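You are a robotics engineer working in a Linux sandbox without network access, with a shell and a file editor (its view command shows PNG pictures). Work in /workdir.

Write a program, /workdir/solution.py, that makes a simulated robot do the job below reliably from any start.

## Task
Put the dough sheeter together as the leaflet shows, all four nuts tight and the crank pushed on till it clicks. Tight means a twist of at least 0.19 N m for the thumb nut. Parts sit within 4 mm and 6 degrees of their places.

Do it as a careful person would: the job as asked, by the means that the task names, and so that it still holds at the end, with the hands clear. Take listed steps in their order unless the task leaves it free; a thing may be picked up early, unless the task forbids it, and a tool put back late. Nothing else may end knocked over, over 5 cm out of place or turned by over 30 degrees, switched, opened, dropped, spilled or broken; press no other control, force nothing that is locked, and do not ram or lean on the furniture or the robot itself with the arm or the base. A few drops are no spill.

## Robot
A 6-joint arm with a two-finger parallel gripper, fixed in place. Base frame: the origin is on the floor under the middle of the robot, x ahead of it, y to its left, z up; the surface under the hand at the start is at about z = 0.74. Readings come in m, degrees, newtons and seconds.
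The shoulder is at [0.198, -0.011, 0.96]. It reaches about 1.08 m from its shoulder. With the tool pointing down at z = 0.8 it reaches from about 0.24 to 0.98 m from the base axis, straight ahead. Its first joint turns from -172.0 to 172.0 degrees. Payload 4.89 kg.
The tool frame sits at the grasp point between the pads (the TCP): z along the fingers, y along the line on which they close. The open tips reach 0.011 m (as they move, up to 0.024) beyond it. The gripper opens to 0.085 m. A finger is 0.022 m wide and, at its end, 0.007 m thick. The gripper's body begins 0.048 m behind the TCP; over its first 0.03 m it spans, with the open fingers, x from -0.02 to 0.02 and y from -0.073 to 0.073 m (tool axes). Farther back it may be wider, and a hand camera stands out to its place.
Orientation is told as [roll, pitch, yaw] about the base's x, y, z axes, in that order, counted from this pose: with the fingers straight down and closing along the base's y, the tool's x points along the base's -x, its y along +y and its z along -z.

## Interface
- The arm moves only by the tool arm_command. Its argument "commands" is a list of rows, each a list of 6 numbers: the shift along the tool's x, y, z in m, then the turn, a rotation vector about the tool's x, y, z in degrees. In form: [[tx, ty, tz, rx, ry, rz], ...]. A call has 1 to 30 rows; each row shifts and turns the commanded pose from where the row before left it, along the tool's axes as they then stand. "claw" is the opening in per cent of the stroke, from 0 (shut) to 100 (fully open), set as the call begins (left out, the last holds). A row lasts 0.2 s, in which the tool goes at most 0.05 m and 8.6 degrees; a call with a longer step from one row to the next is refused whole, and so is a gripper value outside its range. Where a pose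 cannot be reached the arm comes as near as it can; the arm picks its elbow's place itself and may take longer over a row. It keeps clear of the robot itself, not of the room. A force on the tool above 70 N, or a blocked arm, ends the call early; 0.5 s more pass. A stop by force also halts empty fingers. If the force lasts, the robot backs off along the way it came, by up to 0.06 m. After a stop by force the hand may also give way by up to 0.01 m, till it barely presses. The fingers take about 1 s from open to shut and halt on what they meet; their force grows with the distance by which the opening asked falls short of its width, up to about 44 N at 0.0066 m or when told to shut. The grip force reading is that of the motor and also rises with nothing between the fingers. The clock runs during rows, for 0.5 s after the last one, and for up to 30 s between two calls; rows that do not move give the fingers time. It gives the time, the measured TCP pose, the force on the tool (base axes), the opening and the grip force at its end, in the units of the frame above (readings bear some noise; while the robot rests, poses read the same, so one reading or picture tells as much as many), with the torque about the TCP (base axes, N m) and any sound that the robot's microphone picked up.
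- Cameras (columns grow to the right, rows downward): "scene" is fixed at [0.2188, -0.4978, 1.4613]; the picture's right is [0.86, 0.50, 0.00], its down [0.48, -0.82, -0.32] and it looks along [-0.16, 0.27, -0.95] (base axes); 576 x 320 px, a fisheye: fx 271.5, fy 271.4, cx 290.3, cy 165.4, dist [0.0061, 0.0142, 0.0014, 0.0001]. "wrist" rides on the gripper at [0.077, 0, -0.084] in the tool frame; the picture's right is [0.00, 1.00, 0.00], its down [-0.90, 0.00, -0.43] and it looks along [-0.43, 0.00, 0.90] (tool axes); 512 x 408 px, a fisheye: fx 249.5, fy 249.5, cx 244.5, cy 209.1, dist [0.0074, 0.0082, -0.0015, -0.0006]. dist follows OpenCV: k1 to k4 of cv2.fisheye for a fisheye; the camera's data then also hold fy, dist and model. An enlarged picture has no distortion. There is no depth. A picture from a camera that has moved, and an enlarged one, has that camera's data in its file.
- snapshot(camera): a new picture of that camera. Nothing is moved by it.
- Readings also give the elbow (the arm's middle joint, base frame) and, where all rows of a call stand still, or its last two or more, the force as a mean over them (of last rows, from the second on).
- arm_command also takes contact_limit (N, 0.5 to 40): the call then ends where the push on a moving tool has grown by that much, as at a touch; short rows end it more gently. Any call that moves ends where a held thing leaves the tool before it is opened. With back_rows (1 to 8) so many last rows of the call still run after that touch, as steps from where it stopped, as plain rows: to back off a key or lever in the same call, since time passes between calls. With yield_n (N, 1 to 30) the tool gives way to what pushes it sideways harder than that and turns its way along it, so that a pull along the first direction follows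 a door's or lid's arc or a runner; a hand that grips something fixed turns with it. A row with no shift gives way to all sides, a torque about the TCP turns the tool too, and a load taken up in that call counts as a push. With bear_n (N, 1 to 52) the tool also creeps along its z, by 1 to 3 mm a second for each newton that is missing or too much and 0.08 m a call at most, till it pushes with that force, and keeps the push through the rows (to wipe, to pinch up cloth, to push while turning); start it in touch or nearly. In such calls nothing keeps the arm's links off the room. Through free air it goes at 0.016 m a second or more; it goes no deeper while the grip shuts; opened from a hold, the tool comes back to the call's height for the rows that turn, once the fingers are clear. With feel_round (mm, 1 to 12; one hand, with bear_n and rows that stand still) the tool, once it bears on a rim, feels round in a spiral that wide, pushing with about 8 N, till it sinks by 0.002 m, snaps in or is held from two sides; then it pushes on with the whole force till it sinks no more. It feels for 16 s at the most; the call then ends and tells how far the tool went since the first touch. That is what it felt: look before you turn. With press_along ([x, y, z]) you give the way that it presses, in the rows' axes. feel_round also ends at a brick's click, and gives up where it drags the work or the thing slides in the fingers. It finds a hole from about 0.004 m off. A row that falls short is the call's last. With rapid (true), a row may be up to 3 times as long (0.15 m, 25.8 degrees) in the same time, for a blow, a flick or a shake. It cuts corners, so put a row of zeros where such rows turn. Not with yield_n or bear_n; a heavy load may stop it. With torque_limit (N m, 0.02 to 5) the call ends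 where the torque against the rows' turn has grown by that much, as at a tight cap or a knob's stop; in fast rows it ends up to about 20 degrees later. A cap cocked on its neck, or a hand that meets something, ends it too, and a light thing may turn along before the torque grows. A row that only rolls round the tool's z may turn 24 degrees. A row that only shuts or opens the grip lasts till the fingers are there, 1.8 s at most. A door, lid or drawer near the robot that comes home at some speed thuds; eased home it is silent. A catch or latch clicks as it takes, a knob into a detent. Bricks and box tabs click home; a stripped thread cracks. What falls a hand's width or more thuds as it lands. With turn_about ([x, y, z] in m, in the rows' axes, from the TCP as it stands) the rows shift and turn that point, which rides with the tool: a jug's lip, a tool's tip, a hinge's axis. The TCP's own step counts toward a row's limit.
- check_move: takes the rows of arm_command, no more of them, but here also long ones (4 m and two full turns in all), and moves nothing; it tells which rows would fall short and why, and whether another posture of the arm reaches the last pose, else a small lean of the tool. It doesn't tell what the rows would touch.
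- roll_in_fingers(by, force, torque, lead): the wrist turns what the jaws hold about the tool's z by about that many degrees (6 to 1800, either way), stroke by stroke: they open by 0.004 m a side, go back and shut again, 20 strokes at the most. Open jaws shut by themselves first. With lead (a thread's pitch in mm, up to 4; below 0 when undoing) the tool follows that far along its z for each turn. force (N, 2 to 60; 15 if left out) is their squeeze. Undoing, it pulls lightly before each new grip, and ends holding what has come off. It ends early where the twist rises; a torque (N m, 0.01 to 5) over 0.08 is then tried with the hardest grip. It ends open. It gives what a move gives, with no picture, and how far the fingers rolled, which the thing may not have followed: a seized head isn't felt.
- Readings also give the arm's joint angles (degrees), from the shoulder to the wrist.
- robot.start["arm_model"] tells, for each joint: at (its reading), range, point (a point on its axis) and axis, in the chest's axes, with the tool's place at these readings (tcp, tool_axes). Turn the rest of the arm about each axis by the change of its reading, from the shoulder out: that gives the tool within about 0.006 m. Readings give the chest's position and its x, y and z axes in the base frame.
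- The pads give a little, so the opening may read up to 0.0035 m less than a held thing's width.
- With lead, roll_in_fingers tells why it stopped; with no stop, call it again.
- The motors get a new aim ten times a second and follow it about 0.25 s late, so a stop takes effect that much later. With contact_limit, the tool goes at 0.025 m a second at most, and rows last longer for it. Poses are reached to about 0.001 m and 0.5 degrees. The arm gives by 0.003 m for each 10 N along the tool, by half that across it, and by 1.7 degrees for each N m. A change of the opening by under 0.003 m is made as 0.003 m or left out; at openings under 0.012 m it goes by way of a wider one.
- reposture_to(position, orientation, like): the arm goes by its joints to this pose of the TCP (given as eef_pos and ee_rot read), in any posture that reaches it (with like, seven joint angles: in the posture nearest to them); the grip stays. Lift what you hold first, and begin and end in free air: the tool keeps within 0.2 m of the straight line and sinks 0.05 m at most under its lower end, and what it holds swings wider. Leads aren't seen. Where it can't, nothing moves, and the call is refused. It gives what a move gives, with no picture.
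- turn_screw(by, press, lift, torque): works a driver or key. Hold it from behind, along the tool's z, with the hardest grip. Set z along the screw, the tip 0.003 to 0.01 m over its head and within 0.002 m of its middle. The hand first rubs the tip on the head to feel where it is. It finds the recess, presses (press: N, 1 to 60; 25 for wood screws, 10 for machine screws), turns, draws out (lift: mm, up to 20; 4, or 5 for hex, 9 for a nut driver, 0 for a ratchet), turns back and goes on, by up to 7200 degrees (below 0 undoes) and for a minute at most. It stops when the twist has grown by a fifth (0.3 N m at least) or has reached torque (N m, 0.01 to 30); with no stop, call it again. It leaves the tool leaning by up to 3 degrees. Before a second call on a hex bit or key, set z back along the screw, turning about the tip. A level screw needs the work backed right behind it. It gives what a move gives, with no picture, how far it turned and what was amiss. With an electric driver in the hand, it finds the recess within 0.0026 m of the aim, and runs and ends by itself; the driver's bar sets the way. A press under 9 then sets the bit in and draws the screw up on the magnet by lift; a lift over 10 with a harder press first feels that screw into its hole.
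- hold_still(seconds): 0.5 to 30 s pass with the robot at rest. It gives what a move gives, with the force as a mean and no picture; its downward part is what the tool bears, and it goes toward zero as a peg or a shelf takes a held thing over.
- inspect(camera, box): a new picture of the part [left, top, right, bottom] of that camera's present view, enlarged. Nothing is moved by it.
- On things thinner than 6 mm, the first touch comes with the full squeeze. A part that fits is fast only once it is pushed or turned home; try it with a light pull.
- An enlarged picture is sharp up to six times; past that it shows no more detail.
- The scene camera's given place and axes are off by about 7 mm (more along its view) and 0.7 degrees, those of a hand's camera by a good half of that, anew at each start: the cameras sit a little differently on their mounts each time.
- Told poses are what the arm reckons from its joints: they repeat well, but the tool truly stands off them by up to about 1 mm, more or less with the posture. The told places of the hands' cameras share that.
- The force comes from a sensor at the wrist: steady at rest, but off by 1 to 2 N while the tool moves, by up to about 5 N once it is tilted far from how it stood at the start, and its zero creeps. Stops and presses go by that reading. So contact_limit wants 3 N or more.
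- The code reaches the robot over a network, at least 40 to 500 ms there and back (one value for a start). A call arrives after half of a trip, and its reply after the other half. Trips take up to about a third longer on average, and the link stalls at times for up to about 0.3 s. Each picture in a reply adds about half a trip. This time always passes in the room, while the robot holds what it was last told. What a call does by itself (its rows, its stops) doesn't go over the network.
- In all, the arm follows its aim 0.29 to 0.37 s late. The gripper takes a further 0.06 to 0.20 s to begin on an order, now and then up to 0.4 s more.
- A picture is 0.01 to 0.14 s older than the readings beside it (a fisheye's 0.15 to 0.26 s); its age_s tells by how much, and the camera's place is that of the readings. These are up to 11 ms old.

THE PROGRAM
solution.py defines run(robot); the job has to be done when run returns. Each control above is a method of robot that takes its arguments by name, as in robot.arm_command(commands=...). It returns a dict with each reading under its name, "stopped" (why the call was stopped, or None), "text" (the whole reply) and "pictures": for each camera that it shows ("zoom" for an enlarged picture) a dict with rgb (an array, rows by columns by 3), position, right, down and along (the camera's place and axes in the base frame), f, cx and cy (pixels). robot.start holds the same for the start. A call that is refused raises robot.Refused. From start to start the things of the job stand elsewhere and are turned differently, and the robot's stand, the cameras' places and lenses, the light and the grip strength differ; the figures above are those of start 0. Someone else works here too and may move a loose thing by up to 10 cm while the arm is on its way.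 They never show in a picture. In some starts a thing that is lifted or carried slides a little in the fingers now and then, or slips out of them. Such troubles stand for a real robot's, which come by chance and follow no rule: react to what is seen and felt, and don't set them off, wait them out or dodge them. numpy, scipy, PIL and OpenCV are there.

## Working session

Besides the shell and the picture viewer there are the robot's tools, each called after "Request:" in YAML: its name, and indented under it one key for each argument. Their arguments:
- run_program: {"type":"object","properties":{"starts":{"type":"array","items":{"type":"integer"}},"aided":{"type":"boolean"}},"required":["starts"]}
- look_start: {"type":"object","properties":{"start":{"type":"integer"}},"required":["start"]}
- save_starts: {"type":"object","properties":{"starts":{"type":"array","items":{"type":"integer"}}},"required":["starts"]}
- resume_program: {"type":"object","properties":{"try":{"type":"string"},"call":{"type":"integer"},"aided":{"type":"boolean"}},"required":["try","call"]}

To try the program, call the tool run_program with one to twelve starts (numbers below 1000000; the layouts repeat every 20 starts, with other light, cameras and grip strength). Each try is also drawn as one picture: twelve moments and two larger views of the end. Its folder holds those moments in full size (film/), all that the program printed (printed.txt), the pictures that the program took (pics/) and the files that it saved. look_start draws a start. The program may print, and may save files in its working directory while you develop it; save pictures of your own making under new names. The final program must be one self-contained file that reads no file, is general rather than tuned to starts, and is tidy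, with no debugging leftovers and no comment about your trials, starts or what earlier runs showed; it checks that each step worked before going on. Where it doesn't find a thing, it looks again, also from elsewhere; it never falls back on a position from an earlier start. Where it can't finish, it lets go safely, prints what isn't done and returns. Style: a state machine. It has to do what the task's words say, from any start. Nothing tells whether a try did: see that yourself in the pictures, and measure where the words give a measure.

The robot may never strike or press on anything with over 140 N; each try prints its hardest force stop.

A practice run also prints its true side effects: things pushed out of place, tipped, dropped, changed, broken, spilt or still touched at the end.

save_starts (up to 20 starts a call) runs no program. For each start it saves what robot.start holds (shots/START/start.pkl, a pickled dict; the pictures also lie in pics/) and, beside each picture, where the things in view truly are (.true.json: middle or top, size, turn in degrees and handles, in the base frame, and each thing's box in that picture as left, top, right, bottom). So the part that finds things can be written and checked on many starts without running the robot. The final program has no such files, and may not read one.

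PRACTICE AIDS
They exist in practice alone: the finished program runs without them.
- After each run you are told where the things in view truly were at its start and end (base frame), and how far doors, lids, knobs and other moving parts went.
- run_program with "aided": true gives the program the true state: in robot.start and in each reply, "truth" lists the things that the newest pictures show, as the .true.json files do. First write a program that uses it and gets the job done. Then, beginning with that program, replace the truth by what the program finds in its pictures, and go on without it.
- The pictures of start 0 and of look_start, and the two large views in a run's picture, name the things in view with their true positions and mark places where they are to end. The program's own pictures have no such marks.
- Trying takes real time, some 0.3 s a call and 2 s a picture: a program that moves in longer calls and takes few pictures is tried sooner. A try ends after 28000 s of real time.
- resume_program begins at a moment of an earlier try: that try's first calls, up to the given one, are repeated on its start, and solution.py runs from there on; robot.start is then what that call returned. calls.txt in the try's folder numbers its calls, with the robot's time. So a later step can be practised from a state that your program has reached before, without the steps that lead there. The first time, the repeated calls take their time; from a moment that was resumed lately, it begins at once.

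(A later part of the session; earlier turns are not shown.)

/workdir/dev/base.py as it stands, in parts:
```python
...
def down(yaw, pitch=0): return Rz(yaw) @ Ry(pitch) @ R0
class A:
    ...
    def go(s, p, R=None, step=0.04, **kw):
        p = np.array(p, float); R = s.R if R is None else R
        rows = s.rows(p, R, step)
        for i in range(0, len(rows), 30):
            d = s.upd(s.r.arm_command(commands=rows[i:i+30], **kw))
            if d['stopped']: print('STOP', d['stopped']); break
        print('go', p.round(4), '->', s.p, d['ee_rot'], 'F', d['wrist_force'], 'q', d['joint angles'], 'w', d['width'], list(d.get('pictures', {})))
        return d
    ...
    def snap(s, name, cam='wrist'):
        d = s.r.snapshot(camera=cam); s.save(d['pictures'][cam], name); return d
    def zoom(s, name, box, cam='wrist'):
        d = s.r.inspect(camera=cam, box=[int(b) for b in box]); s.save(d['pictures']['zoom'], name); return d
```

View /workdir/pics/leaf0.png

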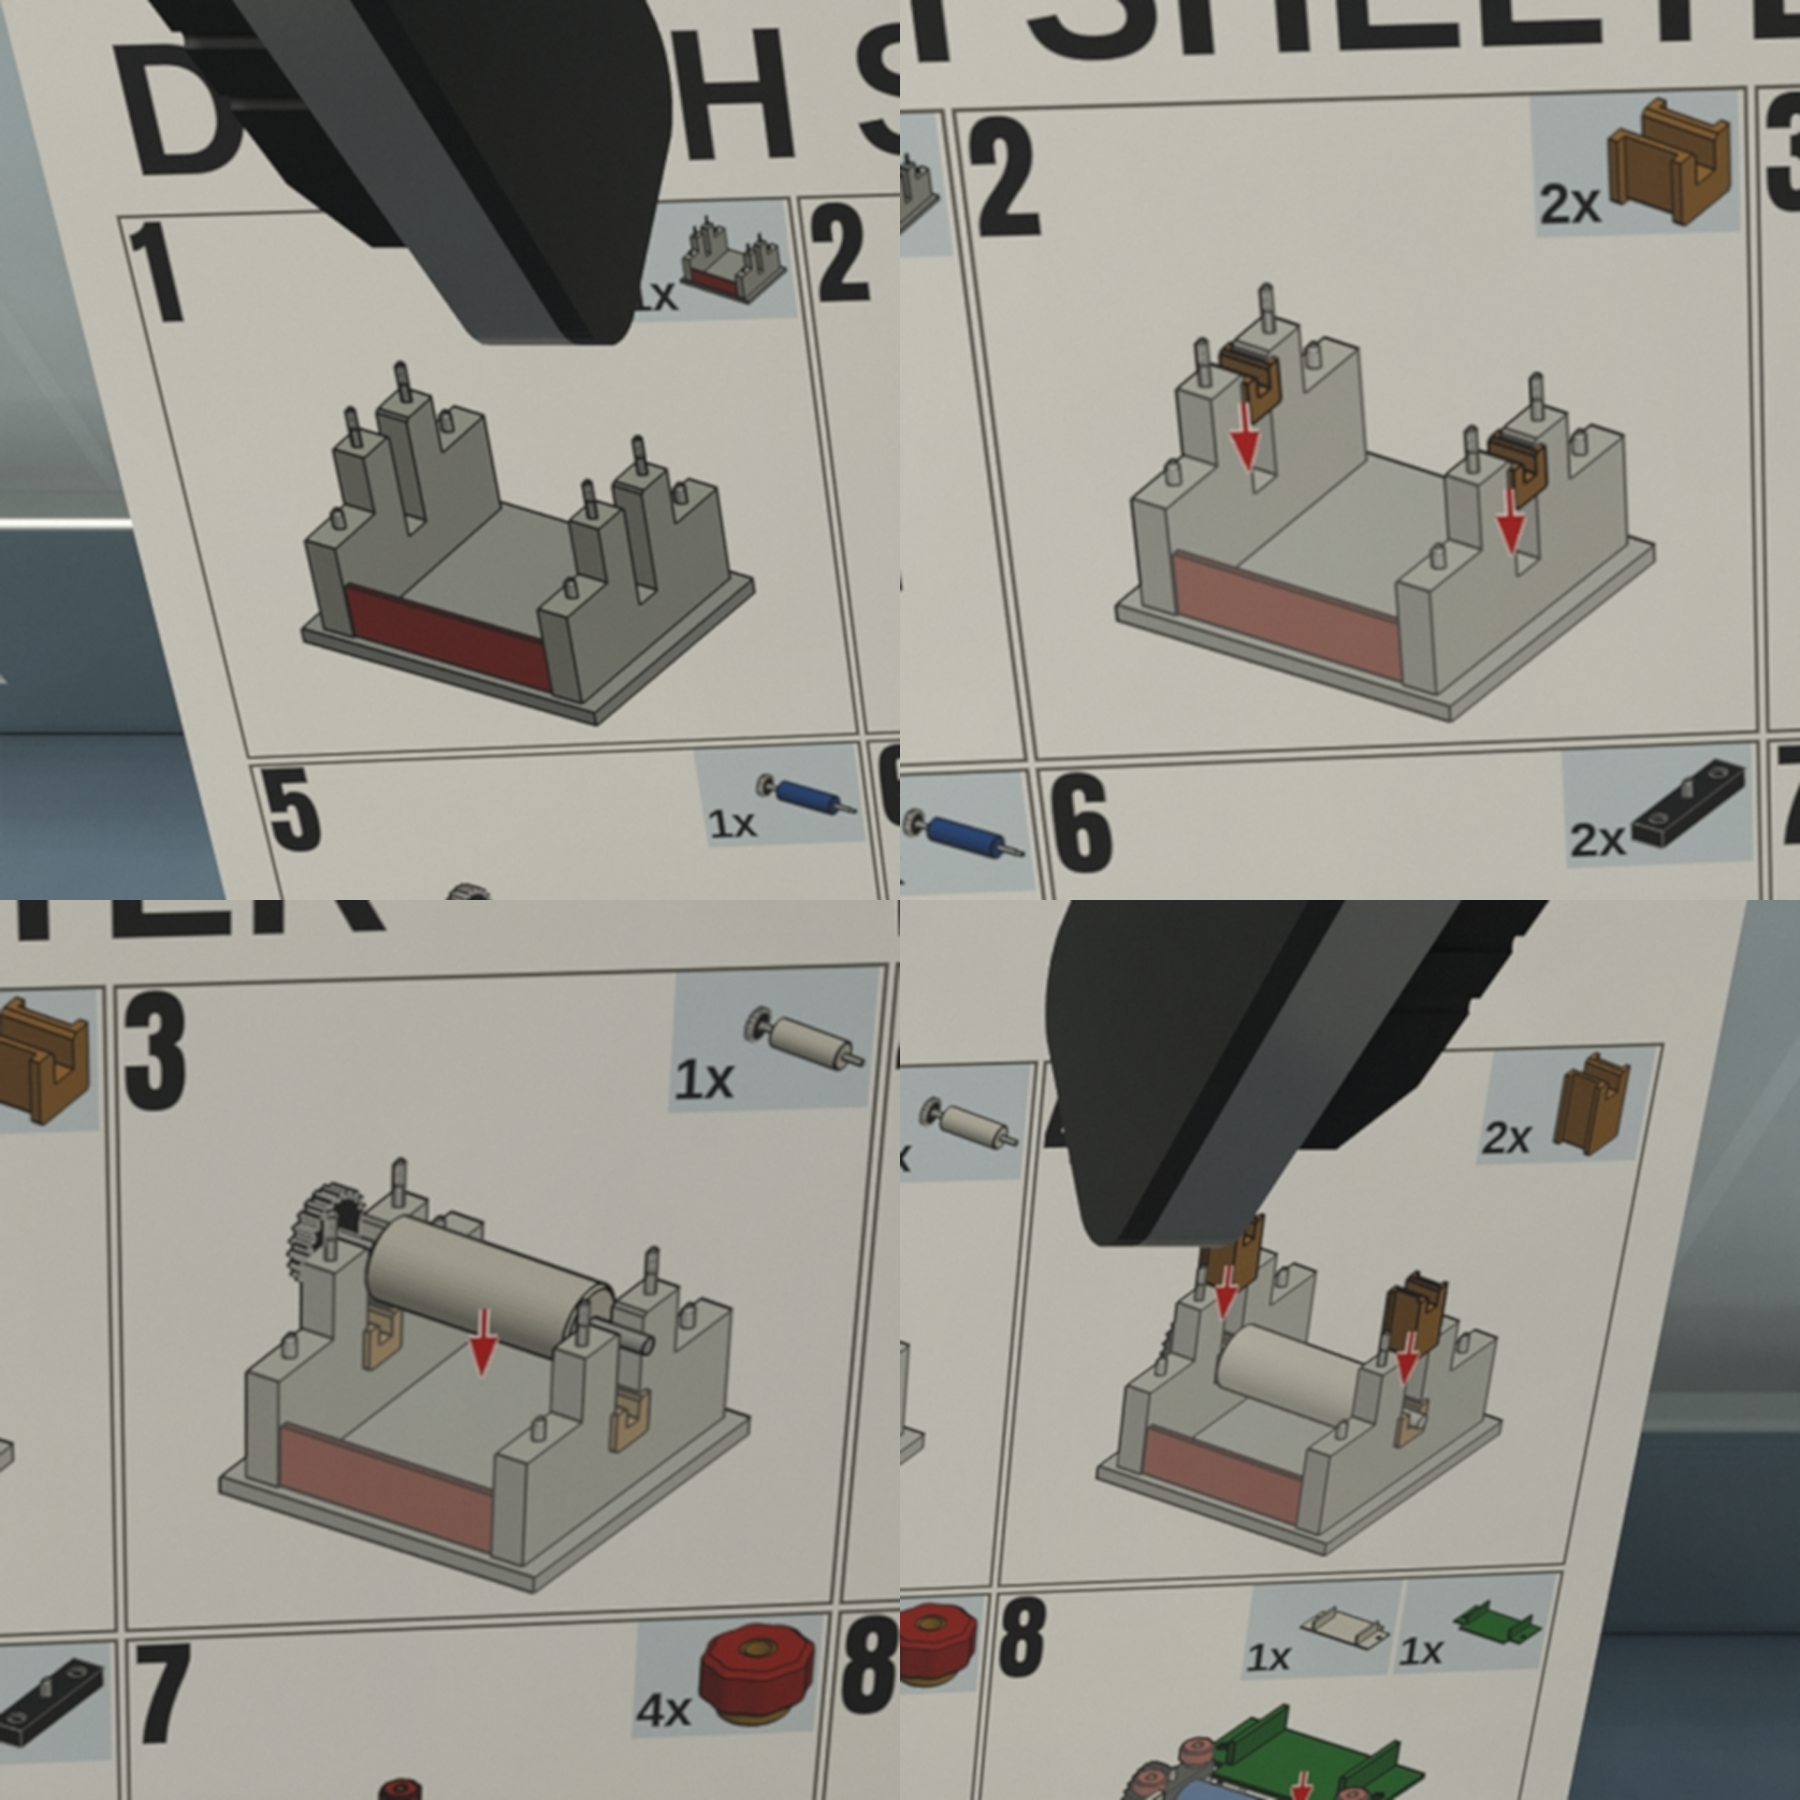

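View /workdir/pics/leaf1.png

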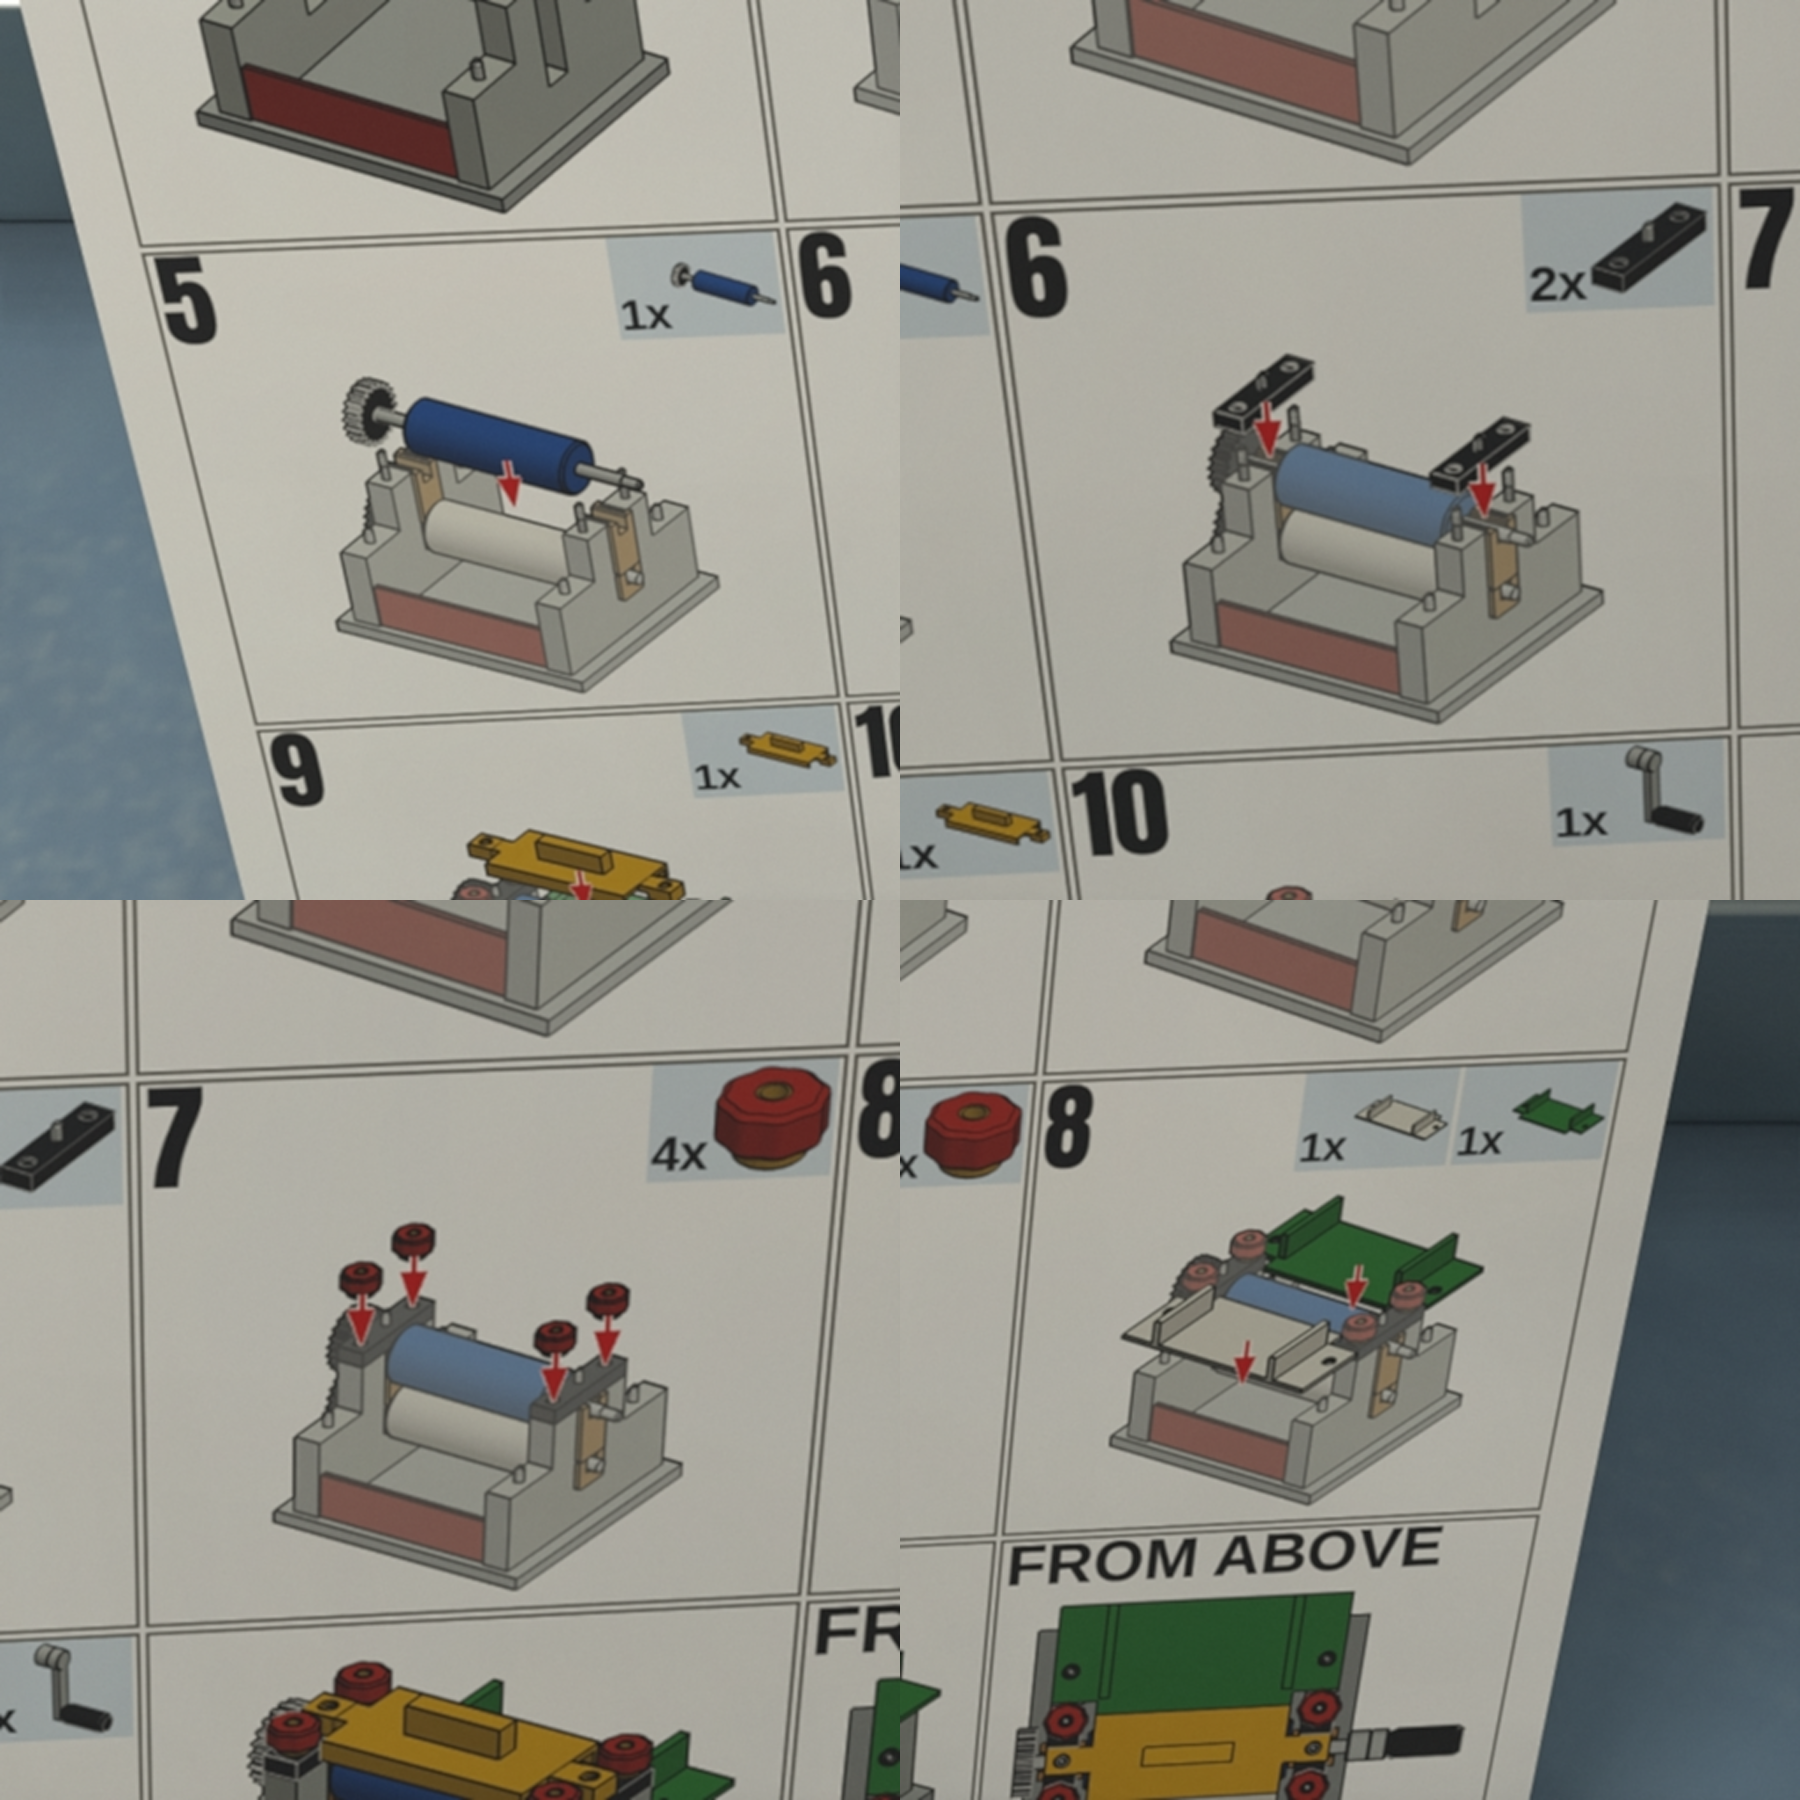

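View /workdir/pics/leaf2.png

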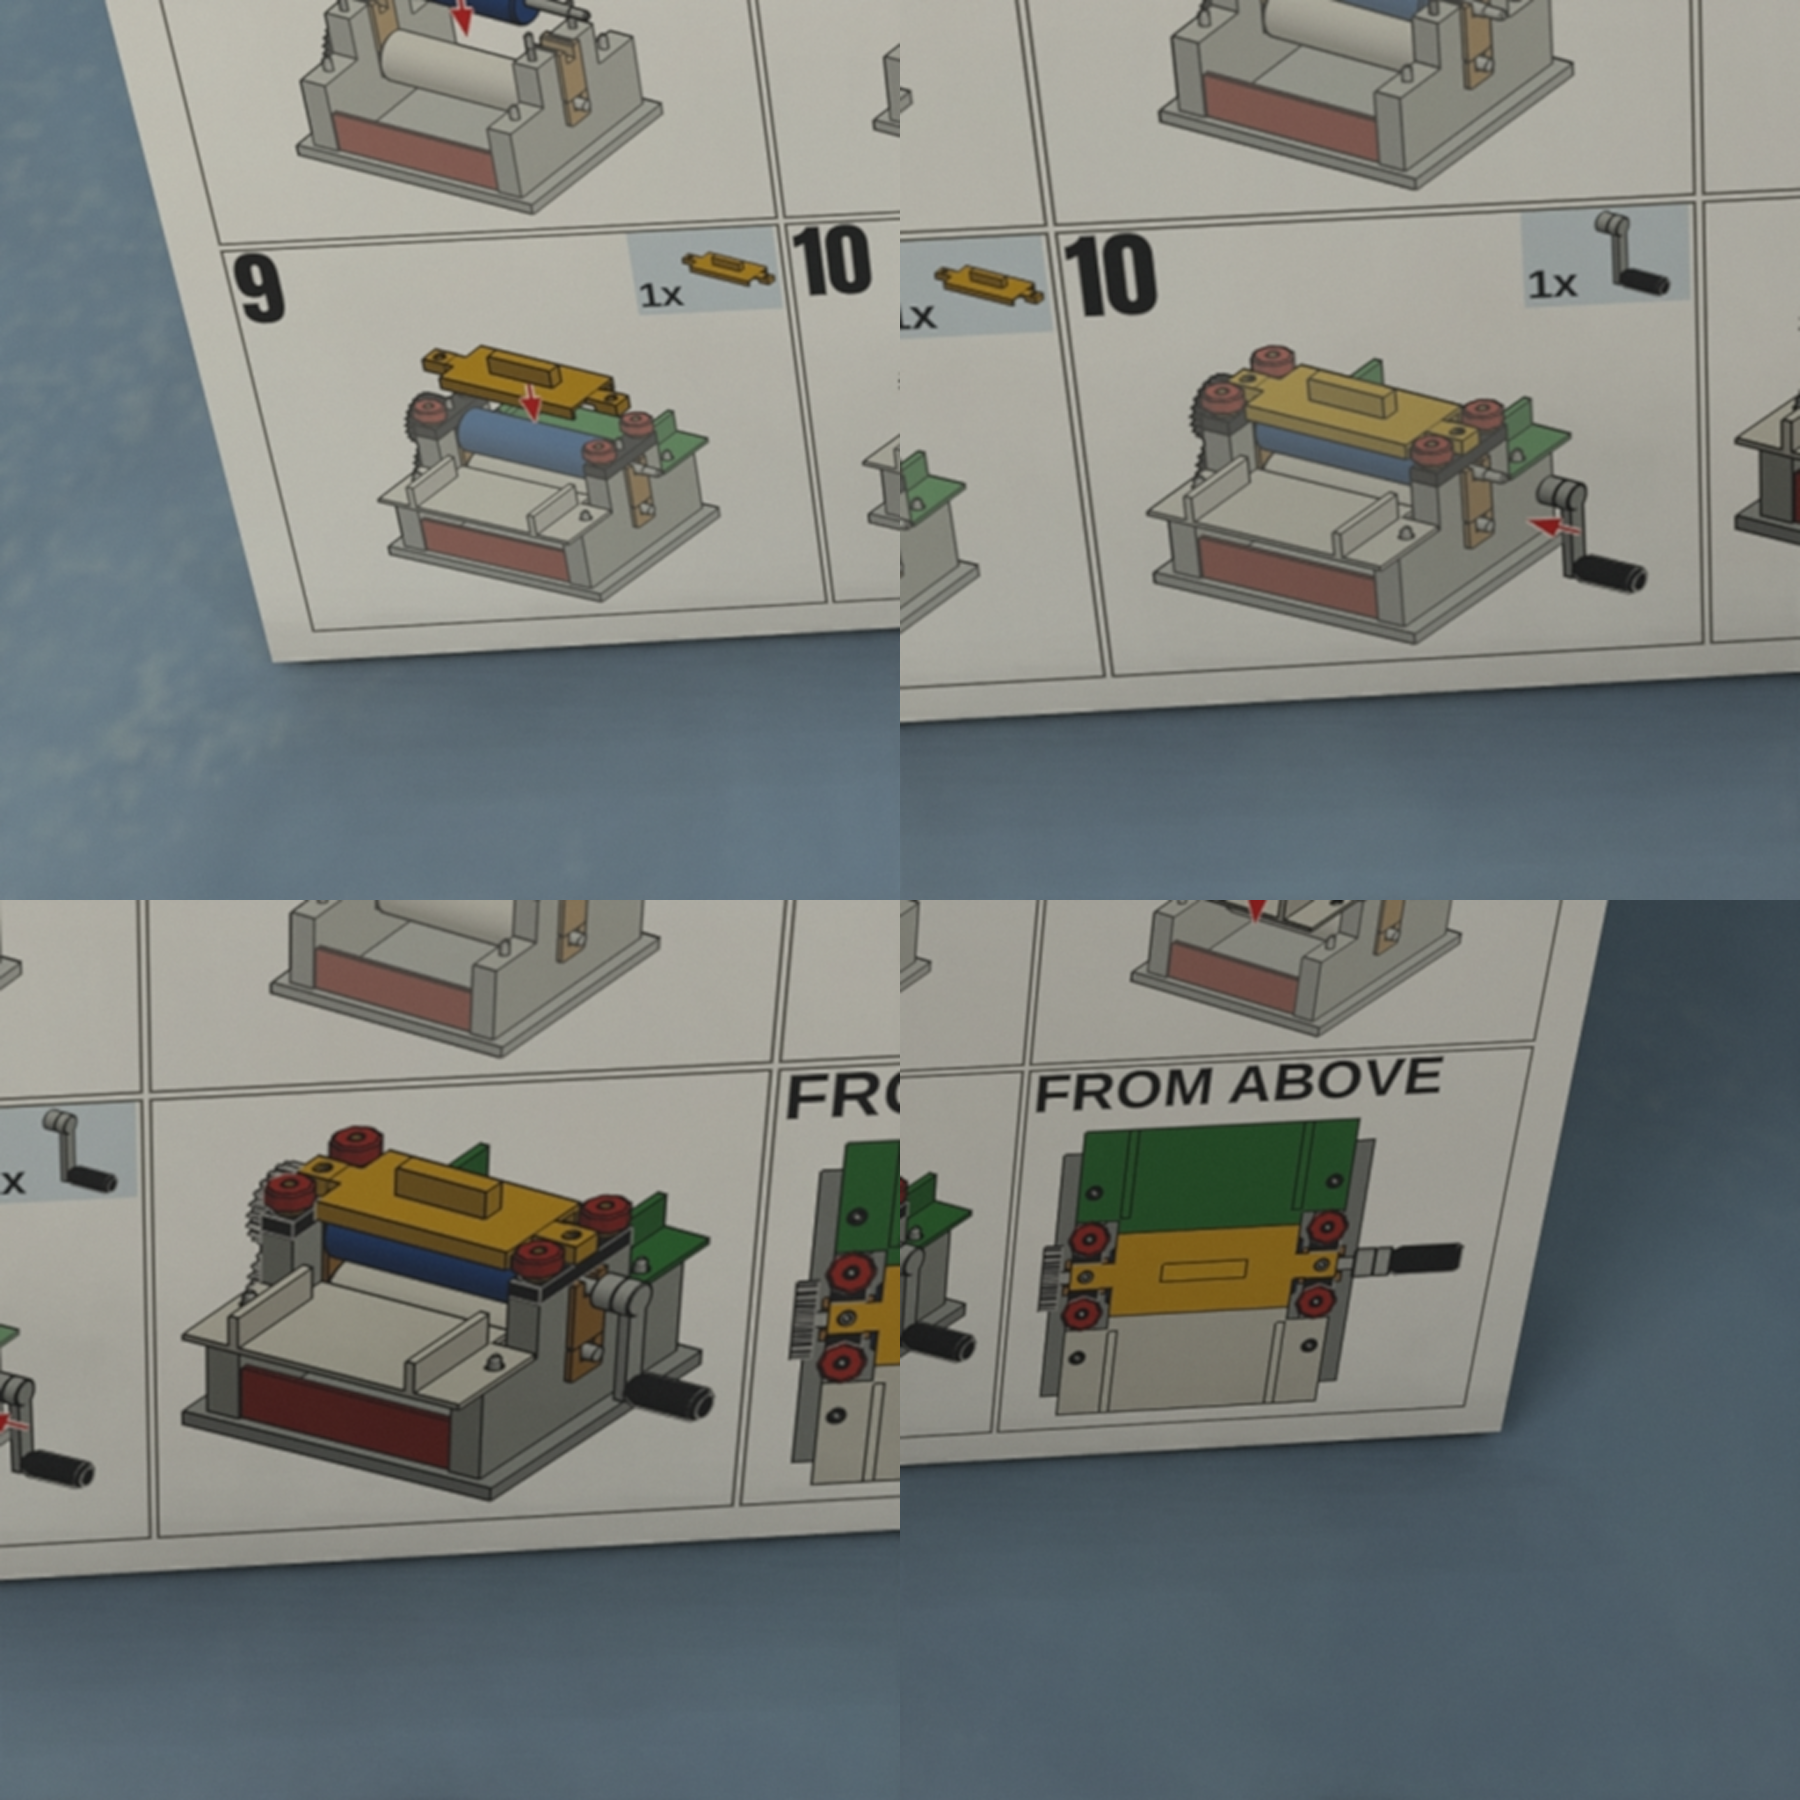

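```bash
cd /workdir && cat >> dev/base.py <<'EOF'
CAMP=np.array([0.077,0,-0.084])
def project(pic, P):
    P=np.atleast_2d(P)-pic['position']
    x=P@pic['right']; y=P@pic['down']; z=P@pic['along']
    if 'dist' in pic:
        r=np.hypot(x,y); th=np.arctan2(r,z); k=pic['dist']
        s=th*(1+k[0]*th**2+k[1]*th**4+k[2]*th**6+k[3]*th**8)/np.maximum(r,1e-9)
        return np.c_[pic['cx']+pic['f']*x*s, pic['cy']+pic['fy']*y*s]
    return np.c_[pic['cx']+pic['f']*x/z, pic['cy']+pic['f']*y/z]
def look(a, name, target, dist, yaw, pitch, half, lift=8):
    R=down(yaw,pitch)
    t=np.radians(25.5-lift)
    d=R@np.array([-np.sin(t),0,np.cos(t)])
    p=np.array(target)-d*dist-R@CAMP
    a.go(p,R); a.r.hold_still(seconds=0.5)
    w=a.r.start['pictures']['wrist']
    ang=np.radians(lift); cy=w['cy']-w['f']*ang; cx=w['cx']; h=w['f']*math.atan(half/dist)
    h=max(h,30)
    d=a.zoom(name,[cx-h,cy-h,cx+h,cy+h]); return d
EOF
cat dev/base.py > solution.py; cat >> solution.py <<'EOF'
def run(robot):
    a=A(robot)
    T=robot.start['truth']
    fr=np.array([0.434,-0.428,0.83])
    a.go([0.3,-0.45,1.15],down(-43))
    k=0
    for yaw,pitch in [(-43,17),(-43,-15),(-43,50),(2,-15),(47,-15),(47,17),(47,50),(-88,-15),(-133,-15),(-133,17),(-133,50)]:
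        look(a,f'fr{k:02d}',fr,0.36,yaw,pitch,0.135); k+=1
    for nm,c,half,dist in [('short',[0.303,-0.554,0.752],0.028,0.2),('tall',[0.051,-0.491,0.763],0.036,0.22),('bar',[0.248,-0.411,0.751],0.05,0.22),('nut',[0.145,-0.399,0.749],0.025,0.2),('wt',[0.171,-0.619,0.753],0.105,0.26),('guard',[0.088,-0.541,0.756],0.105,0.26),('gt',[0.804,-0.242,0.753],0.105,0.26),('rol',[0.571,-0.148,0.771],0.135,0.3)]:
        a.go([a.p[0],a.p[1],1.05],down(-45))
        a.go([c[0],c[1],1.05],down(-45))
        for k,(yaw,pitch) in enumerate([(-45,17),(-45,-20),(20,-20),(-135,-20),(-45,45)]):
            look(a,f'{nm}{k:02d}',c,dist,yaw,pitch,half)
    a.go([a.p[0],a.p[1],1.05],down(-45))
    a.go([0.35,-0.3,1.1],down(-45,10)); a.snap('over')
EOF
```

```text
(no output)
```

Request:
run_program:
  starts: [19]
  aided: true

```text
start 19: the program ran to its end; ended at 223 s after 173 calls; force stops 0; side effects: none; picture: runs/005_start19/film.png
truly, at the start (base frame, m): sheeter frame middle [0.434, -0.428, 0.811], turned -133.0 degrees; short bearing block middle [0.449, -0.08, 0.752], turned 29.0 degrees; tall bearing block middle [0.392, -0.191, 0.763], turned -150.0 degrees; clamp bar middle [0.632, -0.248, 0.751], turned -30.0 degrees; short bearing block middle [0.303, -0.554, 0.752], turned 4.0 degrees; tall bearing block middle [0.051, -0.491, 0.763], turned 50.0 degrees; clamp bar middle [0.248, -0.411, 0.751], turned 114.0 degrees; white roller middle [0.601, -0.178, 0.771], turned -50.0 degrees; blue roller middle [0.542, -0.117, 0.771], turned -50.0 degrees; green dough table middle [0.804, -0.242, 0.753], turned -108.0 degrees; white dough table middle [0.171, -0.619, 0.753], turned 57.0 degrees; finger guard middle [0.088, -0.541, 0.756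], turned -135.0 degrees; thumb nut middle [0.377, -0.582, 0.749], turned 118.0 degrees; thumb nut middle [0.493, -0.569, 0.749], turned -123.0 degrees; thumb nut middle [0.396, -0.638, 0.749], turned -161.0 degrees; thumb nut middle [0.145, -0.399, 0.749], turned -121.0 degrees
truly, at the end (base frame, m): sheeter frame middle [0.445, -0.436, 0.811], turned -127.0 degrees; short bearing block middle [0.449, -0.08, 0.752], turned 29.0 degrees; tall bearing block middle [0.392, -0.191, 0.763], turned -150.0 degrees; clamp bar middle [0.632, -0.248, 0.751], turned -30.0 degrees; short bearing block middle [0.303, -0.554, 0.752], turned 4.0 degrees; tall bearing block middle [0.051, -0.491, 0.763], turned 50.0 degrees; clamp bar middle [0.248, -0.411, 0.751], turned 114.0 degrees; white roller middle [0.601, -0.178, 0.771], turned -50.0 degrees; blue roller middle [0.542, -0.117, 0.771], turned -50.0 degrees; green dough table middle [0.804, -0.242, 0.753], turned -108.0 degrees; white dough table middle [0.171, -0.619, 0.753], turned 57.0 degrees; finger guard middle [0.088, -0.541, 0.756], turned -135.0 degrees; thumb nut middle [0.377, -0.582, 0.749], turned 118.0 degrees; thumb nut middle [0.493, -0.569, 0.749], turned -123.0 degrees; thumb nut middle [0.396, -0.638, 0.749], turned -161.0 degrees; thumb nut middle [0.145, -0.399, 0.749], turned -121.0 degrees
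.4, 71.9, 115.6, -28.9] w 0.0851 []
go [ 0.1694 -0.6226  1.05  ] -> [ 0.1698 -0.6224  1.0491] [-0.2, 0.3, -45.1] F [0.1, -0.1, -0.4] q [-92.1, 18.2, 0.0, 82.4, 100.6, 90.4, -47.0] w 0.0851 []
go [ 0.804 -0.242  1.05 ] -> [ 0.8048 -0.2418  1.0519] [0.0, -0.1, -45.2] F [-0.2, -0.3, 0.0] q [-27.8, 41.1, 0.0, 47.0, 88.2, 90.0, 17.4] w 0.0851 []
go [ 0.8371 -0.2751  0.9101] -> [ 0.8375 -0.275   0.9111] [0.2, 16.6, -44.7] F [-0.4, 0.4, 0.9] q [-30.1, 67.2, 0.0, 16.1, 67.2, 85.7, 14.0] w 0.0851 []
go [ 0.7636 -0.2016  0.9067] -> [ 0.7636 -0.2015  0.9064] [0.0, -19.8, -44.8] F [1.1, -0.6, -0.4] q [-24.3, 32.2, 0.0, 91.4, 142.3, 96.8, 19.5] w 0.0851 []
go [ 0.7503 -0.2616  0.9067] -> [ 0.7503 -0.2616  0.9071] [0.1, -19.9, 19.7] F [0.8, 1.0, -1.3] q [-36.7, 32.9, 0.0, 88.1, 132.2, 73.5, -54.8] w 0.0851 []
go [ 0.8444 -0.2016  0.9067] -> [ 0.8439 -0.2017  0.9071] [0.4, -20.1, -134.9] F [-0.6, -1.1, 1.2] q [-18.6, 56.5, 0.0, 40.0, 87.6, 108.1, 117.7] w 0.0851 []
go [ 0.8854 -0.3234  0.8698] -> [ 0.861  -0.2548  0.8903] [-13.2, 7.6, -97.8] F [-0.4, 0.7, 1.0] q [-27.6, 74.8, 0.0, 3.8, 63.5, 87.5, 69.0] w 0.0851 []
go [ 0.861  -0.2548  1.05  ] -> [ 0.861  -0.2541  1.0498] [-0.1, 0.0, -45.2] F [0.1, 0.2, 0.1] q [-26.7, 54.9, 0.0, 22.2, 77.1, 90.1, 18.4] w 0.0851 []
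go [ 0.571 -0.148  1.05 ] -> [ 0.5714 -0.1484  1.0504] [0.0, 0.0, -45.2] F [0.0, -0.3, 0.5] q [-30.8, 4.6, 0.0, 98.8, 103.4, 90.0, 14.4] w 0.0851 []
go [ 0.6039 -0.1809  0.9681] -> [ 0.6034 -0.1809  0.9677] [0.1, 17.4, -44.8] F [-0.7, 0.2, 1.1] q [-33.4, 21.7, 0.0, 87.2, 91.9, 86.5, 10.9] w 0.0851 []
go [ 0.5133 -0.0903  0.9564] -> [ 0.513  -0.0904  0.9569] [0.1, -20.4, -44.9] F [1.0, -0.6, -0.9] q [-24.4, -5.3, 0.0, 131.7, 145.7, 97.0, 19.3] w 0.0851 []
go [ 0.4944 -0.1759  0.9564] -> [ 0.4944 -0.1763  0.9557] [-0.1, -20.0, 19.9] F [0.6, 1.0, -1.4] q [-48.8, -5.4, 0.0, 128.3, 130.6, 71.5, -67.4] w 0.0851 []
go [ 0.6287 -0.0903  0.9564] -> [ 0.6286 -0.0899  0.9555] [-0.6, -20.3, -135.0] F [-0.2, -0.9, 1.3] q [-15.2, 21.7, 0.0, 91.3, 102.1, 107.2, 121.5] w 0.0851 []
go [ 0.6655 -0.2425  0.9233] -> [ 0.6656 -0.2427  0.9241] [0.5, 44.8, -44.5] F [-1.4, 1.3, 1.1] q [-36.1, 53.2, 0.0, 43.9, 52.7, 83.6, 6.0] w 0.0851 []
go [ 0.6656 -0.2427  1.05  ] -> [ 0.6665 -0.2414  1.0501] [-0.4, -0.2, -45.0] F [0.1, -0.2, 0.0] q [-33.4, 21.0, 0.0, 78.6, 99.7, 90.4, 11.6] w 0.0851 []
go [ 0.35 -0.3   1.1 ] -> [ 0.3506 -0.3005  1.0994] [0.2, 9.9, -45.0] F [-0.4, 0.3, 0.9] q [-62.9, -6.8, 0.0, 100.8, 84.6, 92.8, -17.7] w 0.0851 []
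```

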